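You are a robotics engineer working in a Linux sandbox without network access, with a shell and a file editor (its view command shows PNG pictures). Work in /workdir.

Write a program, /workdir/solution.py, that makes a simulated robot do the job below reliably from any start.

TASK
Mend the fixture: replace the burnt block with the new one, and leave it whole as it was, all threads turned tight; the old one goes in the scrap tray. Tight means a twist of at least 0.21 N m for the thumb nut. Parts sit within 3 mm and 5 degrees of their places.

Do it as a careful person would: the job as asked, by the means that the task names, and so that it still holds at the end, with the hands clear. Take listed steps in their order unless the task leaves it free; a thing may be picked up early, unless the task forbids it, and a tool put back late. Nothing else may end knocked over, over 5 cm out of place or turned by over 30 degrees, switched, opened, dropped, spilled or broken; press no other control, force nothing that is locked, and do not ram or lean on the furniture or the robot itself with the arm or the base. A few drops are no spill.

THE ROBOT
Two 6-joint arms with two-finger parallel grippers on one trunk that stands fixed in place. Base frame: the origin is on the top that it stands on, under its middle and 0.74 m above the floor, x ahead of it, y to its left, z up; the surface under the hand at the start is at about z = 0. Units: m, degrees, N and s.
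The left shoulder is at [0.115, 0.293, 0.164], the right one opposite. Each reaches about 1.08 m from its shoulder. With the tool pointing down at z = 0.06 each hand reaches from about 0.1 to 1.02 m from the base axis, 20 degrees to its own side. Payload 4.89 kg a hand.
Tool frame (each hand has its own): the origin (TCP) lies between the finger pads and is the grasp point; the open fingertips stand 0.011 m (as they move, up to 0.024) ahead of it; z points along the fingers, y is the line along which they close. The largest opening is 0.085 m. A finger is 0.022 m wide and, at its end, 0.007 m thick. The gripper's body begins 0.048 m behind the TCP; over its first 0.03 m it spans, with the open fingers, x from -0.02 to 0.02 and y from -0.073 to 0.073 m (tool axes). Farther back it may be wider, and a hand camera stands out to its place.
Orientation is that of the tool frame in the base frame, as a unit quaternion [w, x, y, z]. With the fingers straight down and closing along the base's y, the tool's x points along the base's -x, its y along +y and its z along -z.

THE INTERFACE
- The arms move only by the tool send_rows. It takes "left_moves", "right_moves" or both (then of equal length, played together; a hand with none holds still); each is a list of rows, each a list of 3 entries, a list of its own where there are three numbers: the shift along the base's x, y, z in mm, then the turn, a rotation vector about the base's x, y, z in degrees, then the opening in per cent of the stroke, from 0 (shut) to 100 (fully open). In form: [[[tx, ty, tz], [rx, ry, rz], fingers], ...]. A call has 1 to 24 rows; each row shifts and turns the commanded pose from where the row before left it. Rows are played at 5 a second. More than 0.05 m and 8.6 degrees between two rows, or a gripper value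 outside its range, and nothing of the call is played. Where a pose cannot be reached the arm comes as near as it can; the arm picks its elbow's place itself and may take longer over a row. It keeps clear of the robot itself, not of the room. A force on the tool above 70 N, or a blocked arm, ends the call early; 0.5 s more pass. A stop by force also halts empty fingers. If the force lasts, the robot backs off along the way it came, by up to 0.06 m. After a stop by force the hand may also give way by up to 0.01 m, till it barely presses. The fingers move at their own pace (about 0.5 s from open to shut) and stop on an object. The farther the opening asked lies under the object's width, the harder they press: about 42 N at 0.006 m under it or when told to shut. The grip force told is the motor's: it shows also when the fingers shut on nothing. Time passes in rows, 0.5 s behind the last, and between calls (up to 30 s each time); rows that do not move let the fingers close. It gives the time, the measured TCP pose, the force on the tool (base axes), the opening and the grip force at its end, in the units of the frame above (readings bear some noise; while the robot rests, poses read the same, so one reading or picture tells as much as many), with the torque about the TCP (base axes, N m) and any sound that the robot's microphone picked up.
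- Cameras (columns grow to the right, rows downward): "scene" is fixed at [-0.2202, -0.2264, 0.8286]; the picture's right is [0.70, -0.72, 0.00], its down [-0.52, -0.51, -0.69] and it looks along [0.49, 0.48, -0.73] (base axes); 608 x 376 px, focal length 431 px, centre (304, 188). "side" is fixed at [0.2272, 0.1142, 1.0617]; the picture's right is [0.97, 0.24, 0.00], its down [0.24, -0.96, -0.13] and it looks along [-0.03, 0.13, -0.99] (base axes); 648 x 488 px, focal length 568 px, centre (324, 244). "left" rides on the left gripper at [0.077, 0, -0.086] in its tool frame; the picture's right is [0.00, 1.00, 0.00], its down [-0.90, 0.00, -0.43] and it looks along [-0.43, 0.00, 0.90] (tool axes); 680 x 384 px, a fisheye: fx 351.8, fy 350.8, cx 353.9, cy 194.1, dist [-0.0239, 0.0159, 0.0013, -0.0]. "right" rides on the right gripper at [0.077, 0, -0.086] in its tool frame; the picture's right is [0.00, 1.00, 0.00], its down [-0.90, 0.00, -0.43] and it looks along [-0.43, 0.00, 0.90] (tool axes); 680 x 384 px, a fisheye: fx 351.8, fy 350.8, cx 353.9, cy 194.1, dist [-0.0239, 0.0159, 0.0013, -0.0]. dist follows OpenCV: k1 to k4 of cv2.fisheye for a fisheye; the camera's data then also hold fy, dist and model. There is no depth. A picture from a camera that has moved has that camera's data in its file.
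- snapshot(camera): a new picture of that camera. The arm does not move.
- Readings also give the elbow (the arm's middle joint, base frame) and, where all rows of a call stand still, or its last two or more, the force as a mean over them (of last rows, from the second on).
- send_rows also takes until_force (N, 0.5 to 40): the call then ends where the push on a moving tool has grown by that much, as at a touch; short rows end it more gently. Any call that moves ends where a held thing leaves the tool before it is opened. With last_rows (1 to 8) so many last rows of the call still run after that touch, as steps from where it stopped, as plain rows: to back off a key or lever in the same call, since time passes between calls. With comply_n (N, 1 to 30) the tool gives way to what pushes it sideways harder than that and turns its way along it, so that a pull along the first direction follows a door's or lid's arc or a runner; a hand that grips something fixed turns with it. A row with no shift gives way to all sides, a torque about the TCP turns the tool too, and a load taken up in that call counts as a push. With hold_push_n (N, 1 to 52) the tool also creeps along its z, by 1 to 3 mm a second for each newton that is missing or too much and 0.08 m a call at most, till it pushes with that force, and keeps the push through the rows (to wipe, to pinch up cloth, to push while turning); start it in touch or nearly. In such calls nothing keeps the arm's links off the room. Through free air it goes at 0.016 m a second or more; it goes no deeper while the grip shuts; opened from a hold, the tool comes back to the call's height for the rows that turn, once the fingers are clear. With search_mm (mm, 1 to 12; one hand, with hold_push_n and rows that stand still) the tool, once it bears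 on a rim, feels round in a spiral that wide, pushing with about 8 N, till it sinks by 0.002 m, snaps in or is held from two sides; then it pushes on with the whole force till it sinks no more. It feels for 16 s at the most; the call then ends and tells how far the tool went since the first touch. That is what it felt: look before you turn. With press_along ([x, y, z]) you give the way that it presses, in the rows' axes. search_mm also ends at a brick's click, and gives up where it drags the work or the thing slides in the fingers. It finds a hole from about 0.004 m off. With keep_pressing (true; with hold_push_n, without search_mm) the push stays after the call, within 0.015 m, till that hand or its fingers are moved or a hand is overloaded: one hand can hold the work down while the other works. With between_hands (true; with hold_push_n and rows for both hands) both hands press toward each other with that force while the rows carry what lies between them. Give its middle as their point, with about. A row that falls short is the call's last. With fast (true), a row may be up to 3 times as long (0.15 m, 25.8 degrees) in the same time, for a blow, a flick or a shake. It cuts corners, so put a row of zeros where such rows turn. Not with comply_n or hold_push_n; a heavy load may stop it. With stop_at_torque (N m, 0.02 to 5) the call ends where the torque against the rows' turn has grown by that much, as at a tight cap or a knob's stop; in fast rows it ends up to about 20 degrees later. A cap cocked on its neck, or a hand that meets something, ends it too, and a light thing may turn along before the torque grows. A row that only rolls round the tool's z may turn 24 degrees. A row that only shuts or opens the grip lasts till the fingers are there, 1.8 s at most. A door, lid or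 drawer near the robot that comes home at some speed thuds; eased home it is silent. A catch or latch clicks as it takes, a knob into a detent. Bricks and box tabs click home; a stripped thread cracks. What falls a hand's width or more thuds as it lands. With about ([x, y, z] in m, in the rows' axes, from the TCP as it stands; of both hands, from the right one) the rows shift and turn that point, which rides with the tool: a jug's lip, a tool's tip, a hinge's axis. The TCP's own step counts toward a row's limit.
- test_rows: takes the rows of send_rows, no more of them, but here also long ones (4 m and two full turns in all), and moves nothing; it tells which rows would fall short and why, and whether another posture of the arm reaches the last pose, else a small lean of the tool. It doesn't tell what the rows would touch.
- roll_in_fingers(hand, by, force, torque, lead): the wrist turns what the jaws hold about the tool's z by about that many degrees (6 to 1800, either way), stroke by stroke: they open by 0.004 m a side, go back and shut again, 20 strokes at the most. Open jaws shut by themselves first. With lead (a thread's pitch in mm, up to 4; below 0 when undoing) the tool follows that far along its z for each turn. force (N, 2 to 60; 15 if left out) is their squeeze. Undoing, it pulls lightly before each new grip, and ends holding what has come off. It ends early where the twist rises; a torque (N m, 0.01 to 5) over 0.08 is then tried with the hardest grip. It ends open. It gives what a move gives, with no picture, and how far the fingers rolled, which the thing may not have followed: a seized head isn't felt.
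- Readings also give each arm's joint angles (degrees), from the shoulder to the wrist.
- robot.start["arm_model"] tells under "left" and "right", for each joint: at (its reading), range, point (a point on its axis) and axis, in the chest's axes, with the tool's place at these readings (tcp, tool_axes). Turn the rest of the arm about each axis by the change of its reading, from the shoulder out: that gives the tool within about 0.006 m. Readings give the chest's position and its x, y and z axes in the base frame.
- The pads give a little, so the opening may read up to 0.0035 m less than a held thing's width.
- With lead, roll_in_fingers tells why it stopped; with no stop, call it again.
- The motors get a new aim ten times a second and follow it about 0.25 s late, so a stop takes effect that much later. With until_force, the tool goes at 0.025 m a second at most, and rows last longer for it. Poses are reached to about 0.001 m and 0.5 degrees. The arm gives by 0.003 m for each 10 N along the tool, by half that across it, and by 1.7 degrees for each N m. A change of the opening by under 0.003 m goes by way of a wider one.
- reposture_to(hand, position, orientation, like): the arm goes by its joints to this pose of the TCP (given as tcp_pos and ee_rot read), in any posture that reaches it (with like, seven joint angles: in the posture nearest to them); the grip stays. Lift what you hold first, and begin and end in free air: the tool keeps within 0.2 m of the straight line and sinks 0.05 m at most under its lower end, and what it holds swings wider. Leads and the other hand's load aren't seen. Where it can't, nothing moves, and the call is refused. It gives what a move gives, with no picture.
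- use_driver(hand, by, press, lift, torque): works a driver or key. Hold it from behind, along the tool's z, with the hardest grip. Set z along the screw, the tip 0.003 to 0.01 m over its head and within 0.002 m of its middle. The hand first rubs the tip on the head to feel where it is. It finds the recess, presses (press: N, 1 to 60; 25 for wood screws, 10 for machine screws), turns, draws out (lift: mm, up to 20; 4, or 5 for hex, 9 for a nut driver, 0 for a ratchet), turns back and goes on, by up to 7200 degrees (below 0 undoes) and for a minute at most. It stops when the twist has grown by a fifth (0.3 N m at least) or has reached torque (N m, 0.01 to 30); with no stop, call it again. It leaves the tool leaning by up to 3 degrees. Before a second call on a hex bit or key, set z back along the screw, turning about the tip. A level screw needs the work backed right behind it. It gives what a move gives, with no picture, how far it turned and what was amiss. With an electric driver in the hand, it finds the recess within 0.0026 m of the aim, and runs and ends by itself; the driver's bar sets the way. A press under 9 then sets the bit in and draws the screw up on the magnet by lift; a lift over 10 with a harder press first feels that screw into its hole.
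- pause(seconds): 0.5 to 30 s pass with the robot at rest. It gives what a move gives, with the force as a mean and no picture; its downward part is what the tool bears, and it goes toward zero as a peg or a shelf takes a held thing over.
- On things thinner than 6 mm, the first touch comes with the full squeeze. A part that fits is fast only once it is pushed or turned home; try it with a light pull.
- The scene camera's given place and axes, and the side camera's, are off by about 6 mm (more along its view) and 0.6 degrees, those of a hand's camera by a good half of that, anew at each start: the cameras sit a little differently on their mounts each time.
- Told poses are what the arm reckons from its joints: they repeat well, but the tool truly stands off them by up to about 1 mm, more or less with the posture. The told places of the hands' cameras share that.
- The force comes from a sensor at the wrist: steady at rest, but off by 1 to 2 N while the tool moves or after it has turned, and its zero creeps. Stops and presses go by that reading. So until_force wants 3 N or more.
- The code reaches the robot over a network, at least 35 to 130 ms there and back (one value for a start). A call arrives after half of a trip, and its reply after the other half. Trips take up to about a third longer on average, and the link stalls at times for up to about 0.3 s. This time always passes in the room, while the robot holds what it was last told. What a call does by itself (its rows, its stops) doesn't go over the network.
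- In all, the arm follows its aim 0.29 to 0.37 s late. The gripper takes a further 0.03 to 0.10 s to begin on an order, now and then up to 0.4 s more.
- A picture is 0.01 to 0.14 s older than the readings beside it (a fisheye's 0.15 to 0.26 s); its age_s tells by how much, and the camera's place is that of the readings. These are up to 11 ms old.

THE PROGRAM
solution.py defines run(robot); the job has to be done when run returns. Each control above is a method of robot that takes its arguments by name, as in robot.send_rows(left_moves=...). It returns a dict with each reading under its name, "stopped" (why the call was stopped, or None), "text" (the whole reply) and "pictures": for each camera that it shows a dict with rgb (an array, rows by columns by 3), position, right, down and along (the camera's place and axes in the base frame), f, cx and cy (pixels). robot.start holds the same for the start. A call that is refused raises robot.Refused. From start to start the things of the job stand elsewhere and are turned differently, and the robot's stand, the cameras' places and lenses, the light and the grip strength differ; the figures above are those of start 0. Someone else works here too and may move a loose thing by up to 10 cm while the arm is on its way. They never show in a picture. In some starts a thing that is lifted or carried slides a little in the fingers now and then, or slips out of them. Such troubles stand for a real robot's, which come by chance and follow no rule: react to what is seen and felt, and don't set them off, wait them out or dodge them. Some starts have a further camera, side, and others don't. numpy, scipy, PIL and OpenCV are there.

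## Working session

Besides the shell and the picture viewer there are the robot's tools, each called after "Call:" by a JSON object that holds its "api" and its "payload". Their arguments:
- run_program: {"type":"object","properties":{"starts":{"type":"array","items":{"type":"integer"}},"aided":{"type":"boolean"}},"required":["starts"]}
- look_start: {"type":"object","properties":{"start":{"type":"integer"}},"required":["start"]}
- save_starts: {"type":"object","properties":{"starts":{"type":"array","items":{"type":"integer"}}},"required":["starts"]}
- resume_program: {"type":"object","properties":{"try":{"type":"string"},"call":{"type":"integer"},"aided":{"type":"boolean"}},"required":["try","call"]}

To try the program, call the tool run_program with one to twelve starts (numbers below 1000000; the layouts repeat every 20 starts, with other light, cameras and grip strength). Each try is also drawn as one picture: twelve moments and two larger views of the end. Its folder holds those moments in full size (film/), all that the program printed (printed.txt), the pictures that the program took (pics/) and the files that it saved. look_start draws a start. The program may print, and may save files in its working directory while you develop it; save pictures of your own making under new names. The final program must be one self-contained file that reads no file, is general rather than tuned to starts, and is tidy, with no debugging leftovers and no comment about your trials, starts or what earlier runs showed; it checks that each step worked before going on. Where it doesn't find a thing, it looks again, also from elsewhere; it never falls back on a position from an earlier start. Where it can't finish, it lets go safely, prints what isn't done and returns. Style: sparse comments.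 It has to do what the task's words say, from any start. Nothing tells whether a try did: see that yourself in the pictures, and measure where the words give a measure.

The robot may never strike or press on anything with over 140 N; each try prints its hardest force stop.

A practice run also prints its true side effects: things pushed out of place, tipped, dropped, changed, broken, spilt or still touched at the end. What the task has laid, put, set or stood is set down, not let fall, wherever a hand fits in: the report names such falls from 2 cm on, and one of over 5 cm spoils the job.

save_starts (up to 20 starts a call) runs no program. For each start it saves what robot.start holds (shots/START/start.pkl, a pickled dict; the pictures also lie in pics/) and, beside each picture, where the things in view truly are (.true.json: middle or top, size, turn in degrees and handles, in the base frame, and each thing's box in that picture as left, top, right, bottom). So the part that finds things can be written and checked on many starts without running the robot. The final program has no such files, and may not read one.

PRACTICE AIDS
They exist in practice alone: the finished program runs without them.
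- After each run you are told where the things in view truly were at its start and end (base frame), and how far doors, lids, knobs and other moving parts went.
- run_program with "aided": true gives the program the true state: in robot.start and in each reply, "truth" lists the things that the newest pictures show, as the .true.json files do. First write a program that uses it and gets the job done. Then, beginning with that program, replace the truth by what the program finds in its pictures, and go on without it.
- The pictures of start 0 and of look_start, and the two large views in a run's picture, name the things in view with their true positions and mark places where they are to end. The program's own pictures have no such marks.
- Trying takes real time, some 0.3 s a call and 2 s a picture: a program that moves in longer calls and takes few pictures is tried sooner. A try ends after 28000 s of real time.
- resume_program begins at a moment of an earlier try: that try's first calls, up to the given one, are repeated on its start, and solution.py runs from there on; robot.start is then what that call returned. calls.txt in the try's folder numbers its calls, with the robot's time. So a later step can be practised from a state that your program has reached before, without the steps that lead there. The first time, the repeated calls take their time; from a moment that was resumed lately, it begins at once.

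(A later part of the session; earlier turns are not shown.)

```bash
cd /workdir && sed -n 1,420p src/d_job.py
```

```text
# ---------------------------------------------------------------- the job

# x, y (toward the hand's own side) and the lean that turns the camera downward.
SURVEY = [(0.28, 0.2, 15), (0.3, 0.1, -12), (0.28, 0.0, 15), (0.28, -0.16, 15),
          (0.42, -0.12, 15), (0.42, 0.1, 15), (0.4, 0.35, 15)]
LOOKS_BACK = [(0.3, -0.12, 45), (0.3, 0.12, 45)]
PARK_OUT, PARK_UP = (0.44, 0.31, 0.58), (0.4, 0.1, 0.6)
CLEARANCE = 0.012
TWIST = 0.31


def righting_lean(grip):
    """The lean of the hand at which a part in this grip is best set down so as to end upright."""
    x, y, z = grip[:3, 2]
    if abs(y) > 0.7:
        return np.array([40 * np.sign(y), 0])
    return np.array([0, np.clip(-np.degrees(np.arctan2(x, z)), -25, 62)])


class Job:
    def __init__(self, robot):
        self.robot = robot
        self.bench = Bench()
        self.arm, self.idle = left, right = Arm(robot, 'left'), Arm(robot, 'right')
        self.setups = [(right, PARK_OUT), (left, PARK_UP), (right, PARK_UP), (left, PARK_OUT)]
        self.setup = self.held = self.grip = None
        self.tight = []

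    # ---- getting about

    def body(self):
        body = hand_body(self.arm.width)
        return np.r_[body, carry(self.grip, self.held.shape.bulk)] if self.held else body

    def points(self, stances, body):
        return np.concatenate([np.r_[carry(hand_pose(stance), body), self.arm.wrist(stance)]
                               for stance in stances])

    def lack(self, stances, body, margin, skip=None):
        """How much higher the hand would have to be to just clear everything in these stances."""
        points = self.points(stances, body)
        return (self.bench.tops(points, margin, skip or self.held) - points[:, 2]).max()

    def spares_idle_arm(self, path):
        def gap(stances):
            return cdist(self.points(stances, hand_body(self.arm.width)), self.idle.upper_arm()).min()

        return gap(stances_along(path)) > min(0.095, gap([self.arm.aim]) - 0.005)

    def windings(self, stance):
        """The same stance with the wrist wound either way, the likelier one first."""
        middle = self.arm.middle_yaw
        yaw = middle + wrap(stance[3] - middle)
        yaws = [yaw] + [yaw - 360 * np.sign(yaw - middle)] * int(abs(yaw - middle) > 100)
        return [np.r_[stance[:3], yaw, stance[4:]] for yaw in yaws]

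    def route(self, goal, then=()):
        """A clear path that ends at or above the goal and lets the arm go on as given, or None."""
        aim, body = self.arm.aim, self.body()
        start, end = (np.r_[stance[:4], np.clip(stance[4:], -15, 15)] for stance in (aim, goal))
        lowest = TRAY.high + CLEARANCE - body[:, 2].min()
        detours = [[np.r_[start[:3], end[3:]]], [np.r_[end[:3], start[3:]]]]
        for shift in ((-0.08, 0), (0.08, 0), (-0.16, 0), (0.16, 0), (0, 0.12), (0, -0.12)):
            via = (start + end) / 2 + upright(*shift, 0, 0)
            detours += [[via], [np.r_[via[:3], start[3:]], np.r_[via[:3], end[3:]]]]
        floor = self.lack([at_z(goal, 0)], body, 0.0005) + 0.006

        def path_by(detour):
            corners = [at_z(stance, 0) for stance in (aim, start, *detour, end, goal)]
            z = max(lowest, self.lack(stances_along(corners), body, 0.008) + CLEARANCE)
            across = [at_z(stance, max(z, goal[2])) for stance in corners[2:]]
            rise = [at_z(stance, max(z, aim[2])) for stance in corners[:2]]
            return [*rise, *across, at_z(goal, max(goal[2], floor))]

        def paths():
            direct = path_by([])
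            low = direct[-2][2] < max(0.14, goal[2] + 0.001)
            if low:
                yield direct
            others = [direct] * (not low) + [path_by(detour) for detour in detours]
            yield from sorted(others, key=lambda path: round(path[-2][2] / 0.02))[:7]

        if not self.spares_idle_arm([goal, *then]):
            return None
        for path in filter(self.spares_idle_arm, paths()):
            whole, arrives = self.arm.test(*path, *then)
            if whole or not arrives:
                return path if whole else None
        return None

    def travel(self, goal, then=()):
        """Goes by a clear path to the goal or above it; tells whether there was one."""
        path = self.route(goal, then)
        if path:
            self.arm.move(*path, step=0.02 if self.held else 0.04)
            self.check_hold()
        return bool(path)

    def approach(self, stances, hover, part=None):
        """Hovers over the first stance that is clear and in reach, if need be to grip this part."""
        def is_clear(stance, margin):
            if part is None:
                return self.lack([stance], self.body(), margin) < 0.001
            return self.lack([stance], gripping_body(part.span(stance), part.gap), margin, part) < 0.001

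        def clear_ones():
            narrow = []
            for stance in stances:
                if is_clear(stance, 0.004):
                    yield stance
                else:
                    narrow.append(stance)
            yield from (stance for stance in narrow if is_clear(stance, 0.0005))

        for stance in islice(clear_ones(), 40):
            for wound in self.windings(stance):
                if self.travel(raised(wound, hover), then=[wound]):
                    return wound
        raise OutOfReach('there is no clear way for the hand')

    def by_comfort(self, stances):
        return sorted(stances, key=lambda stance: abs(wrap(stance[3] - self.arm.middle_yaw)))

    @staticmethod
    def park(arm, spot=PARK_OUT):
        goal = upright(spot[0], arm.sign * spot[1], spot[2], 0)
        if norm(goal - arm.aim) > 2 or norm((goal - arm.aim)[:3]) > 0.01:
            for rise in (0.42, 0.34):
                path = [at_z(arm.aim, max(rise, arm.aim[2])), goal]
                if arm.reaches(*path):
                    return arm.move(*path, step=0.048)
            raise OutOfReach(f'the {arm.side} hand cannot be parked')

    def centre_hand(self):
        if self.bench.fixture is not None:
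            self.travel(upright(*self.bench.fixture[:2, 3], 0.2, 0))

    def change_hands(self, arm, park=PARK_OUT):
        """Makes this arm the working one and parks the other."""
        if self.setup == (arm, park):
            return
        note('change', arm.side, park)  # dev
        self.setup = None
        self.centre_hand()
        self.park(self.idle)
        if arm is not self.arm:
            self.park(self.arm)
            self.arm, self.idle = arm, self.arm
            if arm.fixture is not None:
                self.bench.fixture = arm.fixture
            self.centre_hand()
        self.park(self.idle, park)
        self.setup = arm, park

    # ---- looking

    def look(self):
        view = self.arm.look()
        if self.held:
            load = view.cover(carry(view.hand @ self.grip, self.held.shape.bulk))
            view.blind |= ndimage.maximum_filter(load, 15)
        self.bench.map_mat(view, self.held)
        return view

    def overviews(self, spots):
        for x, y, lean in spots:
            if self.travel(np.array([x, y, 0.36, 0, 0, lean])):
                yield self.look()

    def survey_spots(self):
        return [(x, self.arm.sign * y, lean) for x, y, lean in SURVEY]

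    def survey(self):
        """Finds the leaflet, the fixture, the tray and the new block from high above."""
        bench, views = self.bench, []
        for arm in (self.arm, self.idle):
            arm.move(at_z(arm.aim, max(arm.aim[2], 0.4)))
        try:
            self.park(self.idle)
        except OutOfReach:
            self.park(self.arm)
        for arm in (self.arm, self.idle):
            self.change_hands(arm)
            for view in self.overviews(self.survey_spots()):
                views.append(view)
                if len(views) < 4:
                    continue
                bench.leaflet = bench.find_leaflet(views)
                found = {}
                for part, z in ((bench.frame, FRAME_Z), (bench.tray, 0.0), (bench.new, 0.0)):
                    sightings = [entry for seen in views for entry in bench.outlined(seen, part, z)
                                 if all(norm((entry[0] - other)[:2, 3]) > 0.05 and
                                        self.off_fixture(entry[0], found[bench.frame])
                                        for other in found.values())]
                    place, overlap = max(sightings, key=lambda entry: entry[1], default=(None, 0))
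                    note('survey', part.name, place, overlap)  # dev
                    if overlap < 0.7:
                        break
                    found[part] = place
                else:
                    bench.tray.place, bench.new.place = found[bench.tray], found[bench.new]
                    return self.set_fixture(found[bench.frame] @ inv(bench.frame.seat))
        raise Unfinished('the fixture, the scrap tray and the new block were not all found')

    @staticmethod
    def off_fixture(place, fixture):
        return depth_in(BASE, (inv(fixture) @ place)[:2, 3]) < -0.01

    def set_fixture(self, place):
        bench = self.bench
        bench.fixture = place
        for part in (*bench.nuts, bench.frame, bench.guide, bench.burnt):
            part.place, part.untouched = place @ part.seat, True

    def measure_fixture(self):
        """Has each hand look at the fixture from all sides, which also calibrates its camera."""
        for arm in (self.arm, self.idle):
            for lift in (0.0, 0.015):
                try:
                    self.change_hands(arm)
                    self.centre_hand()
                    views = [arm.look()]
                    views += self.views_round_fixture(lift)
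                except Setback:
                    continue
                trim, place, support = calibrate(views, self.bench.fixture)
                note('calibrated', arm.side, len(views), place, support, np.round(trim * [1e3, 1e3, 1e3, 1, 1, 1, 100, 1, 1], 2))  # dev
                if len(views) >= 4 and support > 0.55:
                    arm.trim, arm.fixture = trim, place
                    self.set_fixture(place)
                    break
        self.setups = [setup for setup in self.setups if setup[0].fixture is not None]
        if not self.setups:
            raise Unfinished('the fixture could not be measured')

    def views_round_fixture(self, lift):
        fixture = self.bench.fixture
        across = wrap(yaw_of(fixture) + 90, 180)
        for x, z, turn in ((0, 0.125, -90), (STUD_X, 0.105, 0), (-STUD_X, 0.105, 0), (0, 0.125, 90),
                           (-STUD_X, 0.105, 180), (STUD_X, 0.105, 180)):
            goal = upright(*carry(fixture, (x, 0, z + lift)), across - self.arm.sign * turn)
            if self.travel(goal):
                yield self.arm.look()

    def hover_over(self, part):
        """Brings the camera to where it sees the part well, if it can already turned for gripping."""
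        z = part.top + 0.06
        if part is not self.bench.tray:
            with suppress(OutOfReach):
                return self.approach(self.square_grasps(part), z - part.z - part.grip_z, part)
        yaws = self.arm.aim[3] + np.array([0, 45, -45, 90, -90, 135, -135, 180])
        return self.approach([upright(*part.xy, z + rise, yaw) for rise in (0.03, 0.1, 0.25)
                              for yaw in yaws], 0)

    def views_round(self, part):
        """Pictures of a part from up to four sides, taken clear of any way in which it may lie."""
        arm, middle = self.arm, self.arm.middle_yaw
        around = np.clip(self.bench.tops(part.middle[None], 0.06, part)[0], TRAY.high, STUD_TOP)
        z = max(part.top, around) + (0.085 if part.shape.is_plate else 0.055)
        way = 1 if arm.aim[3] < middle else -1
        arm.fingers(Arm.STROKE)
        for side in (-135, -45, 45, 135):
            goals = [upright(*part.xy, z, middle + way * side + turn) for turn in (0, -25, 25)]
            goals.sort(key=lambda goal: max(self.lack([goal], self.body(), 0.004), -0.01))
            inward = upright(*np.clip(self.bench.fixture[:2, 3] - part.xy, -0.05, 0.05), 0.04, 0)
            if any(self.travel(goal + shift) for shift in (0, inward) for goal in goals):
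                yield self.look()

    def look_closely(self, part):
        """Finds a level part near where it is expected."""
        for _ in range(3):
            self.hover_over(part)
            place = self.bench.recognise(self.look(), part)
            note('locate', part.name, place)  # dev
            if place is None:
                break
            expected, part.place = part.xy, place
            if norm(part.xy - expected) < 0.015:
                return True
        return False

    def look_all_round(self, part):
        """Finds a part that may have tumbled, and the things that it may have knocked aside."""
        bench = self.bench
        for _ in range(3):
            views = list(self.views_round(part))
            place = bench.triangulate(views, part) if len(views) > 1 else None
            note('all round', part.name, len(views), place)  # dev
            if place is None:
                return False
            expected, part.place = part.xy, place
            if norm(part.xy - expected) < 0.04:
                break
        part.upset = not part.level
        if part.level:
            part.place = flat(*part.xy, part.z * (part.z > 0.003), yaw_of(part.place))
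        for other, view in product(bench.parts, views[::2]):
            if other is not part and other.z < 0.01:
                place = bench.recognise(view, other, 0.8)
                if place is not None and norm(place[:2, 3] - part.xy) < 0.15:
                    other.place = place
        return True

    def locate(self, part):
        """Sees where the part is now; if it has gone, looks for it from above and all over the bench."""
        def found_at(place):
            last, part.place = part.place, part.least_turned(place) if part.shape.is_plate else place
            with suppress(OutOfReach):
                if not part.upset and self.look_closely(part):
                    return True
            with suppress(OutOfReach):
                if not self.held and self.look_all_round(part):
                    return True
                if part.upset and self.look_closely(part) and self.bench.seated(part):
                    part.upset = False
                    return True
            part.place = last
            return False

        if found_at(part.place):
            return
        tried = []
        around = [(*(part.xy + shift), 15) for shift in ((0.05, 0), (-0.03, 0.07))]
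        for view in self.overviews(around + self.survey_spots() + LOOKS_BACK):
            for place, overlap in self.bench.outlined(view, part)[:2]:
                middle = carry(place, part.shape.middle)
                if (overlap > 0.5 and not self.bench.is_taken(middle, part) and
                        all(norm(middle - other) > 0.04 for other in tried)):
                    tried.append(middle)
                    if found_at(place):
                        return
        raise OutOfReach(f'the {part.name} is not to be seen within reach')

    def see_slide(self):
        """Sees how far the held part has slid down in the fingers."""
        view, edges = self.arm.look(), self.held.shape.edges
        axes, place = view.hand[:3, :3], view.hand @ self.grip
        slides = [axes @ (0, y, z - 0.003) for y, z in product(spread(0.001, 0.0005), spread(0.008, 0.0005))]
        rough = sweep(view, edges, [place], slides)

        def model(numbers, _):
            return pose(axes[:, 1:] @ (numbers * (0.001, 0.003))) @ rough

        numbers, support = fit_edges([view], edges, model, np.zeros(2))
        slide = (model(numbers, view) - place)[:3, 3] @ axes[:, 2]
        note('slide', self.held.name, self.grip, slide * 1000, support)  # dev
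        if support > 0.4 and abs(slide) > 0.0015:
            self.grip = flat(z=slide) @ self.grip

    # ---- gripping and letting go

    def square_grasps(self, part):
        """Upright stances for gripping a level part across its width, the best first."""
        level = flat(*part.xy, part.z, yaw_of(part.place))
        turns = range(0, 360, 45 if part.shape is NUT else 180)
        slides = {NUT: (0,), BLOCK: (0, 0.008, -0.008)}.get(part.shape, (0, 0.02, -0.02))
        return [stance for rise in (0, 0.003) for slide in slides for stance in self.by_comfort(
            [stance_of(level @ flat(slide, 0, part.grip_z + rise, turn), 0) for turn in turns])]

    def odd_grasps(self, part):
        """Stances for gripping a part that lies askew or hemmed in, first those that can right it."""
        shape, (x, y, up) = part.shape, part.place[:3, :3].T
        lines = [(x, 0), (y, 0), (level_across(x), 30), (level_across(y), 30)]
        if shape is NUT:
            lines = [(carry(pose(turn=up * turn), level_across(up)), 0) for turn in range(0, 180, 30)]
        lines += [(up, 20)] + [(flat(yaw=yaw)[:3, 0], 400) for yaw in range(0, 180, 30)]
        slides = (0, 0.025, -0.025, 0.05, -0.05) if shape.is_plate else (0,)
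        grasps = [(line, shape.middle + (slide, 0, 0), cost + 1000 * abs(slide))
                  for (line, cost), slide in product(lines, slides)]
        grasps += [(y, rail.mean(axis=0), 45) for rail in shape.rails]
        rated = [(cost + effort, stance) for (line, spot, cost), way in product(grasps, (1, -1))
                 if abs(line[2]) < 0.7
                 for effort, stance in self.leaning_grasps(part, carry(part.place, spot), way * line)]
        return [stance for _, stance in sorted(rated, key=lambda entry: entry[0])]

    def leaning_grasps(self, part, spot, line):
        """Stances in which the fingers close along this line on a spot of the part, with their cost."""
        ahead = np.cross(line, (0, 0, 1)) / np.hypot(*line[:2])
        frame = pose(spot)
        frame[:3, :3] = np.c_[ahead, line, np.cross(ahead, line)]
        span = np.ptp(part.extent(frame @ flat(z=PAD_DEPTH)))
        if span > 0.06:
            return
        body, up = gripping_body(span, part.gap), (inv(frame) @ part.place)[:3, 2]
        aligned = np.clip(np.degrees(np.arctan2(up[0], up[2])), -25, 55)
        for lean in {-25, 0, 30, 55, round(aligned)}:
            hand = frame @ pose(turn=(0, lean, 0)) @ flat(z=PAD_DEPTH)
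            hand[2, 3] += max(self.lack([stance_of(hand, 0)], body, 0.0005, part) + 0.0015, 0)
            bite = -carry(inv(frame) @ hand, body)[:, 2].min()
            grip = inv(hand) @ part.place
            final = righting_lean(grip)
            left_over = max(tilt_of(pose(turn=(*final, 0)) @ grip) - 35 * part.shape.is_plate, 0)
            if bite > -0.002:
                yield (3 * left_over + 0.5 * abs(lean) + 0.6 * norm(final) + 100 * abs(line[2]) +
                       0.1 * abs(wrap(yaw_of(frame) - self.arm.middle_yaw)) +
                       20000 * max(0.003 - bite, 0)), stance_of(hand, 0)

    def holds(self):
        return self.held is not None and self.arm.width > self.arm.opening + 0.004

    def check_hold(self):
        if self.held and not self.holds():
            raise Setback(f'the {self.held.name} slipped out of the fingers')

    def squeeze(self, part):
        self.arm.fingers(0 if part.upset else part.shape.width - 0.018, rows=2)
        span = part.span(self.arm.aim) if part.upset else part.shape.width
        if not (0.004 if part.upset else span - 0.005) < self.arm.width < span + 0.002:
            raise Setback(f'the fingers did not close on the {part.name}')

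    def squeeze_on_flats(self, nut):
        """Regrips a nut until the pads lie on two of its flats."""
        arm, way, last = self.arm, -np.sign(self.arm.aim[3] - self.arm.middle_yaw) or 1, np.inf
        self.squeeze(nut)
        for _ in range(4):
            width = arm.width
            if width < 0.0283:
                break
```

```bash
cd /workdir && sed -n 420,1000p src/d_job.py; cat src/z_dev.py
```

```text
                break
            way, last = (-way if width > last + 0.0002 else way), width
            arm.fingers(0.037)
            arm.roll(way * min(22.5 - np.degrees(np.arccos(min(width / 0.03, 1))), 18))
            self.squeeze(nut)

    def reach_down(self, part, grasps):
        """Brings the open fingers round the part; grasps that have failed twice are tried last."""
        def failures(stance):
            errors = [inv(hand_pose(stance)) @ hand_pose(other) for other in part.missed]
            return sum(norm(error[:3, 3]) < 0.0025 and np.trace(error) > 3.97 for error in errors)

        arm = self.arm
        stance = self.approach(sorted(grasps, key=lambda grasp: failures(grasp) // 2), 0.025, part)
        part.missed.append(stance)
        if abs(arm.opening - part.span(stance) - part.gap) > 0.001:
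            arm.fingers(part.span(stance) + part.gap)
        if arm.feel(stance, 6) and arm.stance[2] > stance[2] + 0.003:
            raise Setback(f'the fingers met something on the way to the {part.name}')

    def take_hold(self, part):
        """Closes the fingers on the part, which centres and squares it between them."""
        part.untouched = False
        if part.shape is NUT and not part.upset:
            self.squeeze_on_flats(part)
        else:
            self.squeeze(part)
        grip = inv(self.arm.hand) @ part.place
        skew = 0 if part.upset else wrap(yaw_of(grip), 360 if part.shape is NUT else 180)
        shift = (0, -np.mean(part.extent(self.arm.hand)), 0)
        self.held, self.grip = part, nudged(grip, shift, (0, 0, -skew))
        note('hold', part.name, self.grip, np.round(self.arm.aim[3:]), self.arm.width * 1000)  # dev

    def pick_up(self, part):
        """Lifts the part; it is left marked as upset if it could not be gripped squarely."""
        arm, bench = self.arm, self.bench
        if bench.seated(part):
            turn = yaw_of(inv(bench.fixture @ part.seat) @ part.place)
            part.place = bench.fixture @ part.seat @ flat(yaw=180 * round(turn / 180))
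        try:
            self.reach_down(part, self.square_grasps(part) if part.level else [])
        except OutOfReach:
            if bench.seated(part):
                raise
            self.reach_down(part, self.odd_grasps(part))
            part.upset = True
        self.take_hold(part)
        on_studs = part.shape is not BLOCK and part.top > GUIDE_Z
        if arm.feel(raised(arm.aim, max((STUD_TOP + 0.006 - self.foot_z()) * on_studs, 0.012)), 20):
            self.check_hold()
            raise Setback(f'the {part.name} is caught')
        self.check_hold()

    def let_go(self):
        part = self.held
        part.place = self.arm.hand @ self.grip
        if not part.upset:
            part.place = flat(*part.place[:3, 3], yaw_of(part.place))
        self.arm.fingers(min(max(self.arm.width, part.shape.width) + part.gap, Arm.STROKE))
        self.held, part.dropped = None, False

    def back_off(self, by=0.04):
        self.arm.move(raised(self.arm.aim, by))

    def stance_for(self, place):
        """The stance that brings a squarely held part to this pose."""
        return stance_of(place @ inv(flat(*self.grip[:3, 3], yaw_of(self.grip))), self.arm.aim[3])

    def foot_z(self):
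        place = self.arm.hand @ self.grip
        return carry(place, self.held.shape.bulk)[:, 2].min() if self.held.upset else place[2, 3]

    def is_down(self, z, slack):
        """Whether the held part has come down to this height; it may have slid in the fingers."""
        self.check_hold()
        if self.foot_z() > z + slack:
            self.see_slide()
        return self.foot_z() < z + slack

    def set_down(self, stance, z):
        part = self.held
        touched = self.arm.feel(raised(stance, -0.015), 4, step=0.003)
        note('set_down', part.name, touched, round((self.foot_z() - z) * 1000, 1), np.round(stance[3:]))  # dev
        if not (self.is_down(z, 0.016 if part.upset else 0.006) and touched):
            raise Setback(f'the {part.name} found no footing')
        sink = self.foot_z() - z
        self.let_go()
        part.place[2, 3] -= sink
        self.back_off()

    def lay_aside(self):
        """Sets the held part down on the bare mat, as nearly upright as the hand can lean."""
        part, arm, stances = self.held, self.arm, []
        part.place = arm.hand @ self.grip
        lean = righting_lean(self.grip) * part.upset
        first = arm.middle_yaw if part.shape is NUT else arm.aim[3]
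        for turn in (0, 90, -90, 45, -45, 135, -135, 180) if part.upset else (0, 90):
            stance = np.r_[0, 0, 0, first + turn, lean]
            bulk = carry(hand_pose(stance) @ self.grip, part.shape.bulk)
            middle, *footprint = bounding_box(bulk)
            z = -carry(hand_pose(stance), self.body())[:, 2].min()
            stances.append([np.r_[spot - middle, z, stance[3:]]
                            for spot in self.bench.free_spots(part, *footprint)])
        by_rank = [options[rank] for rank in range(12) for options in stances if rank < len(options)]
        self.set_down(self.approach(by_rank, 0.03), 0.0)

    def recover(self):
        """Leaves the hand empty, open and clear after a setback."""
        arm, part = self.arm, self.held
        if self.holds():
            try:
                if not arm.feel(raised(arm.aim, 0.04), 12):
                    self.see_slide()
                    self.look()
                    return self.lay_aside()
            except Setback:
                if self.holds():
                    arm.feel(at_z(arm.aim, 0.01), 4)
        if self.held:
            lost = not self.holds()
            self.let_go()
            if lost:
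                part.dropped = True
                part.place[2, 3] = min(part.z, self.bench.tops(part.middle[None], 0, part)[0])
        elif arm.width > arm.opening + 0.002:
            arm.fingers(min(arm.width + 0.012, Arm.STROKE))
        if arm.aim[2] < 0.12:
            arm.feel(at_z(arm.aim, min(arm.aim[2] + 0.04, 0.12)), 15, step=0.005)

    def insist(self, part, done, act):
        """Looks at the part and acts on it until it is seen to be as wanted."""
        reason, changes = 'it does not stay as it should', 0
        for _ in range(16):
            try:
                self.change_hands(*self.setups[changes % len(self.setups)])
                if self.arm.opening < part.shape.width + part.gap - 0.001:
                    self.arm.fingers(part.shape.width + part.gap)
                self.locate(part)
                if done(part):
                    return
                act(part)
                part.missed.clear()
            except (Setback, self.robot.Refused) as setback:
                reason = str(setback)
                print(f'Setback with the {part.name}: {reason}')
                self.recover()
                if isinstance(setback, OutOfReach):
                    changes += 1
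                else:
                    part.upset = not part.untouched
                if changes == 2 * len(self.setups):
                    break
        raise Unfinished(f'{part.name}: {reason}')

    # ---- threads

    def stroke_range(self, nut):
        """The widest span of yaws, in whole flats from here, that the wrist and the room allow."""
        arm, ends = self.arm, []
        body = hand_body(NUT.width + nut.gap)
        for way in (-1, 1):
            end = arm.aim[3]
            while abs(end + 45 * way - arm.middle_yaw) < 171 and self.lack(
                    [np.r_[arm.aim[:3], end + way * turn, 0, 0] for turn in range(0, 46, 9)],
                    body[body[:, 2] > 0], 0.0) < 0:
                end += 45 * way
            ends.append(end)
        if ends[0] == ends[1]:
            raise OutOfReach('there is no room to turn the thumb nut')
        return ends

    def unwind(self, nut, height, yaw):
        """Opens the fingers round a nut that stands so far above its seat, and rolls to this yaw."""
        middle = carry(self.bench.fixture @ nut.seat, (0, 0, nut.grip_z + max(height, 0)))
        self.arm.fingers(0.039)
        self.arm.move(upright(*middle, self.arm.aim[3]), upright(*middle, yaw))

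    def regrip(self, nut, height, yaw):
        self.unwind(nut, height, yaw)
        self.squeeze(nut)

    def close_on_stud(self, nut):
        """Grips a nut that is on its stud; gives its height above its seat."""
        height = np.clip(nut.z - NUT_Z, 0, THREAD) * (not self.bench.seated(nut))
        nut.place = flat(*carry(self.bench.fixture @ nut.seat, (0, 0, height)), yaw_of(nut.place))
        self.reach_down(nut, self.square_grasps(nut))
        self.take_hold(nut)
        self.held = None
        return height

    def unscrew(self, nut):
        arm = self.arm
        height = self.close_on_stud(nut)
        low, high = self.stroke_range(nut)
        while height < 2.5 * THREAD:
            turned, _ = arm.roll(high - arm.aim[3])
            note('undo', round(turned), round(arm.width * 1000, 1), arm.read('force'))  # dev
            height += PITCH * turned / 360
            if height > THREAD:
                nut.place = flat(*nut.xy, NUT_Z + THREAD, arm.stance[3])
                grip = inv(arm.hand) @ nut.place
                if not arm.feel(raised(arm.aim, 0.013), 4, step=0.002) or arm.width < 0.02:
                    self.held, self.grip = nut, grip
                    return self.check_hold()
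            self.regrip(nut, min(height, THREAD), low)
        raise Setback('the thumb nut does not come off')

    def screw_down(self, nut):
        arm = self.arm
        height = self.close_on_stud(nut)
        low, high = self.stroke_range(nut)
        for _ in range(80):
            if arm.aim[3] - low < 40:
                self.regrip(nut, height, self.flat_below(high))
            near = height < 0.0005
            stroke = min(arm.aim[3] - low, 90 if near else 360 * (height - 0.0002) / PITCH)
            if not near:
                arm.follow([raised(arm.aim, -PITCH * stroke / 360)])
            turned, stopped = arm.roll(-stroke, 8 if near else 23.9, stop_at_torque=0.18 if near else 0.4)
            note('run down', round(turned), stopped, round(arm.width * 1000, 1), arm.read('force'))  # dev
            height -= PITCH * turned / 360
            if stopped and self.tighten(nut, height, low):
                self.tight.append(nut)
                nut.place = flat(*nut.xy, NUT_Z, arm.stance[3])
                arm.fingers(NUT.width + nut.gap)
                return self.back_off()
            if height < -0.004:
                break
        raise Setback('the thumb nut does not turn tight')

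    def flat_below(self, yaw):
        """The highest yaw up to this one at which the pads meet the nut as they do now."""
        return yaw + 2 - (yaw + 2 - self.arm.aim[3]) % 45

    def tighten(self, nut, height, low):
        """Turns in small steps until the nut bears the twist at rest.

        The sensor's zero wanders with the wrist, so the twist counts against the open hand's reading.
        """
        arm = self.arm
        for _ in range(3):
            self.unwind(nut, height, arm.aim[3] + 45 * (arm.aim[3] - low < 45))
            zero = arm.twist()
            self.squeeze(nut)
            turned = borne = 0
            while turned < 45 and borne < TWIST:
                step = 5 if borne < 0.18 else 2.5
                turned, borne = turned + step, arm.twist(-step) - zero
                note('tighten', turned, borne, round(arm.width * 1000, 1))  # dev
            arm.fingers(0.039)
            borne += zero - arm.twist()
            note('borne', borne)  # dev
            if borne > TWIST - 0.03:
                print(f'A thumb nut bears a twist of {borne:.2f} N m.')
                return True
            if borne < 0.12 and height > 0:
                break
        return False

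    # ---- the steps

    def lies_aside(self, part):
        return part.level and part.z < 0.002 and not self.bench.in_tray(part.middle)

    def take_off(self, part):
        if part.shape is NUT and self.bench.on_stud(part):
            self.unscrew(part)
        else:
            self.pick_up(part)
        self.lay_aside()

    def clear_away(self, part):
        """Takes a part off the fixture; a nut that has fallen out of reach is left for later."""
        try:
            if part.upset or not self.lies_aside(part):
                self.insist(part, self.lies_aside, self.take_off)
        except Unfinished:
            if not (part.shape is NUT and part.dropped):
                raise

    def tray_stances(self, grip):
        middle = self.bench.tray.place @ flat(z=TRAY_FLOOR)
        stances = [stance_of(middle @ flat(yaw=turn) @ pose(-grip[:3, 3]), 0) for turn in range(0, 360, 45)]
        return self.by_comfort(stances)

    def is_scrapped(self, block):
        if block.dropped or block.middle[2] > 0.03 or not self.bench.in_tray(block.middle):
            return False
        self.locate(self.bench.tray)
        return self.bench.in_tray(block.middle, 0.01)

    def scrap(self, block):
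        stances = (wound for stance in self.tray_stances(flat(z=-block.grip_z))
                   for wound in self.windings(stance))
        if not any(self.arm.reaches(raised(stance, 0.1), stance) for stance in stances):
            raise OutOfReach('the scrap tray is out of reach of this hand')
        block.dropped = False
        self.pick_up(block)
        if block.upset:
            return self.lay_aside()
        self.locate(self.bench.tray)
        self.set_down(self.approach(self.tray_stances(self.grip), 0.03), TRAY_FLOOR)

    def read_key(self):
        """Sees at which corner of the empty pocket the block's cut corner belongs."""
        bench = self.bench
        for z, turn in ((0.11, 90), (0.11, 0), (0.13, -90), (0.15, 45)):
            try:
                self.approach([stance_of(bench.fixture @ flat(0, 0, z, turn + half), 0) for half in (0, 180)], 0)
            except Setback:
                continue
            redder = redder_end(self.look(), bench.fixture, POCKET_MARK)
            note('key', redder)  # dev
            if abs(redder) > 0.25:
                bench.new.seat = flat(z=BLOCK_Z, yaw=0 if redder > 0 else 180)
                return
        raise Unfinished("the pocket's key was not seen")

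    def insert(self, part):
        """Brings a part from where it lies to its seat, a nut only to the start of its thread."""
        arm, bench = self.arm, self.bench
        self.pick_up(part)
        if part.upset:
            return self.lay_aside()
        seat = bench.fixture @ part.seat @ flat(z=THREAD * (part.shape is NUT))
        entry = RIM_Z if part.shape is BLOCK else STUD_TOP
        turns = {NUT: range(0, 360, 45), BLOCK: (0,)}.get(part.shape, (0, 180))
        seats = [seat @ flat(yaw=turn) for turn in turns]
        if part.shape is NUT:
            seats.sort(key=lambda option: abs(wrap(yaw_of(option) - arm.aim[3])))
        hover = entry + 0.009 - seat[2, 3]
        for seat, stance in ((option, wound) for option in seats
                             for wound in self.windings(self.stance_for(option))):
            if self.travel(raised(stance, hover), then=[stance]):
                break
        else:
            raise OutOfReach(f'the seat of the {part.name} is out of reach')
        for _ in range(3):
            self.check_hold()
            self.see_slide()
            if self.lower_into(seat, entry):
                self.let_go()
                part.place = seat
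                return self.back_off()
            arm.feel(raised(arm.aim, entry + 0.009 - self.foot_z()), 20)
        raise Setback(f'the {part.name} does not go into its seat')

    def lower_into(self, seat, entry):
        arm, stance = self.arm, self.stance_for(seat)
        arm.move(raised(stance, entry + 0.005 - seat[2, 3]), step=0.01)
        for searched in (False, True):
            if searched or not arm.feel(raised(stance, entry - 0.004 - seat[2, 3]), 4, step=0.0012):
                arm.feel(at_z(arm.aim, stance[2] - 0.005), 7, step=0.0025)
            note('lowered', self.held.name, searched, round((self.foot_z() - seat[2, 3]) * 1000, 1), np.round((arm.stance - stance) * [1e3, 1e3, 1e3, 1, 1, 1], 1), arm.read('force'))  # dev
            if self.is_down(seat[2, 3], 0.0025):
                return True
            if not searched:
                arm.search(4)
        return False

    def is_fastened(self, nut):
        return nut in self.tight and self.bench.seated(nut)

    def fasten(self, nut):
        if not self.bench.on_stud(nut):
            self.insert(nut)
        elif nut in self.tight:
            self.tight.remove(nut)
            self.take_off(nut)
        else:
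            self.screw_down(nut)

    def inspect(self):
        bench = self.bench
        self.arm.fingers(Arm.STROKE)
        for view in self.views_round_fixture(0.0):
            place, support = refine(view, WHOLE_FIXTURE, bench.fixture, (0.0005,) * 3 + (0.2,) * 3)
            window = carry(place, at_height(rectangle(0.012, 0.006), BLOCK_Z + BLOCK.high))
            orange = view.mask('orange')[view.index(view.project(window))].mean()
            note('inspect', support, orange)  # dev
            if support > 0.5 and orange >= 0.5:
                return
        raise Unfinished('the fixture does not look whole')

    def steps(self):
        bench, insist = self.bench, self.insist
        steps = [('find the parts', self.survey), ('measure the fixture', self.measure_fixture)]
        steps += [(f'lay the {part.name} aside', partial(self.clear_away, part))
                  for part in (*bench.nuts, bench.frame, *bench.nuts, bench.guide)]
        steps += [('scrap the burnt block', partial(insist, bench.burnt, self.is_scrapped, self.scrap)),
                  ("find the pocket's key", self.read_key)]
        steps += [(f'fit the {part.name}', partial(insist, part, bench.seated, self.insert))
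                  for part in (bench.new, bench.guide, bench.frame)]
        steps += [('tighten a thumb nut', partial(insist, nut, self.is_fastened, self.fasten))
                  for nut in bench.nuts]
        return steps + [('check the fixture', self.inspect)]

    def clear_hands(self):
        for action in (self.recover, self.centre_hand, partial(self.park, self.idle),
                       partial(self.park, self.arm)):
            try:
                action()
            except (Setback, self.robot.Refused) as setback:
                print(f'Setback in clearing the hands: {setback}')


def run(robot):
    job = Job(robot)
    steps = job.steps()
    try:
        while steps:
            note('STEP', steps[0][0])  # dev
            steps[0][1]()
            steps.pop(0)
        print('The fixture is mended and the burnt block lies in the scrap tray.')
    except (Unfinished, Setback, robot.Refused) as reason:
        print(f'Stopped: {reason}. Not done: ' + '; '.join(name for name, _ in steps) + '.')
    job.clear_hands()


# ================= dev logging
import pickle, traceback
_L = {'f': None, 't': 0.0, 'n': 0, 'calls': 0}
def _f(a):
    if isinstance(a, np.ndarray) and a.shape == (4, 4):
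        return f"[{a[0,3]*1000:.1f} {a[1,3]*1000:.1f} {a[2,3]*1000:.1f} y{yaw_of(a):.1f} t{tilt_of(a):.1f}]"
    if isinstance(a, (float, np.floating)): return f'{a:.2f}'
    return ' '.join(str(a).split())
def note(*a):
    if _L['f']:
        _L['f'].write(f"{_L['t']:.0f} " + ' '.join(map(_f, a)) + '\n'); _L['f'].flush()
class _Spy:
    def __init__(s, r): s.r = r; s.start = r.start; s.Refused = r.Refused
    def __getattr__(s, name):
        fn = getattr(s.r, name)
        def call(**kw):
            try: r = fn(**kw)
            except s.r.Refused as e:
                note('REFUSED', name, e); raise
            _L['calls'] += 1; _L['t'] = r.get('time', _L['t'])
            if name == 'snapshot': _L['pic'] = r['pictures'][kw['camera']]; _L['truth'] = r.get('truth')
            elif name == 'test_rows':
                if 'every row is in reach' not in r['text']: note('   . noreach', r['text'][:200])
            else:
                k = ('left' if 'left_moves' in kw else 'right') + '_'
                extra = [t for t in r['text'].split('\n') if not t.startswith(('left', 'right', 'chest', 'time', 'stopped'))]
                note('   . c%d' % _L['calls'], k[0], {a: b for a, b in kw.items() if 'moves' not in a} or '', np.round(np.array(r[k + 'tcp_pos']) * 1000, 1), 'j', r[k + 'joint angles'][0], r[k + 'joint angles'][6], 'F', r[k + 'force'], 'Tz', r[k + 'ft_torque'][2], 'w', round(r[k + 'width'] * 1000, 1), 'g', r[k + 'gripper_force'], r['stopped'] or '')
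                if extra: note('EXTRA', extra)
            return r
        return call
_look = Arm.look
def _spy_look(s):
    v = _look(s); _L['n'] += 1
    pic = dict(_L['pic']); pic['rgb'] = cv2.imencode('.png', np.asarray(pic['rgb']))[1]
    j = _L['job']
    pickle.dump(dict(pic=pic, hand=s.hand, w=s.width, trim=s.trim, truth=_L['truth'], places=[p.place for p in j.bench.parts], seats=[p.seat for p in j.bench.parts], fixture=j.bench.fixture, leaflet=j.bench.leaflet, grip=j.grip, held=j.bench.parts.index(j.held) if j.held else None), open(f"v{_L['n']:03d}.pkl", 'wb'))
    note('   . view', _L['n'])
    return v
Arm.look = _spy_look
_init = Job.__init__
def _spy_init(s, robot): _init(s, robot); _L['job'] = s
Job.__init__ = _spy_init
_run = run
def run(robot):
    _L['f'] = open('log.txt', 'w')
    np.set_printoptions(suppress=True)
    try: _run(_Spy(robot))
    except Exception:
        _L['f'].write(traceback.format_exc()); print(traceback.format_exc()[-600:])
    note('END')
```

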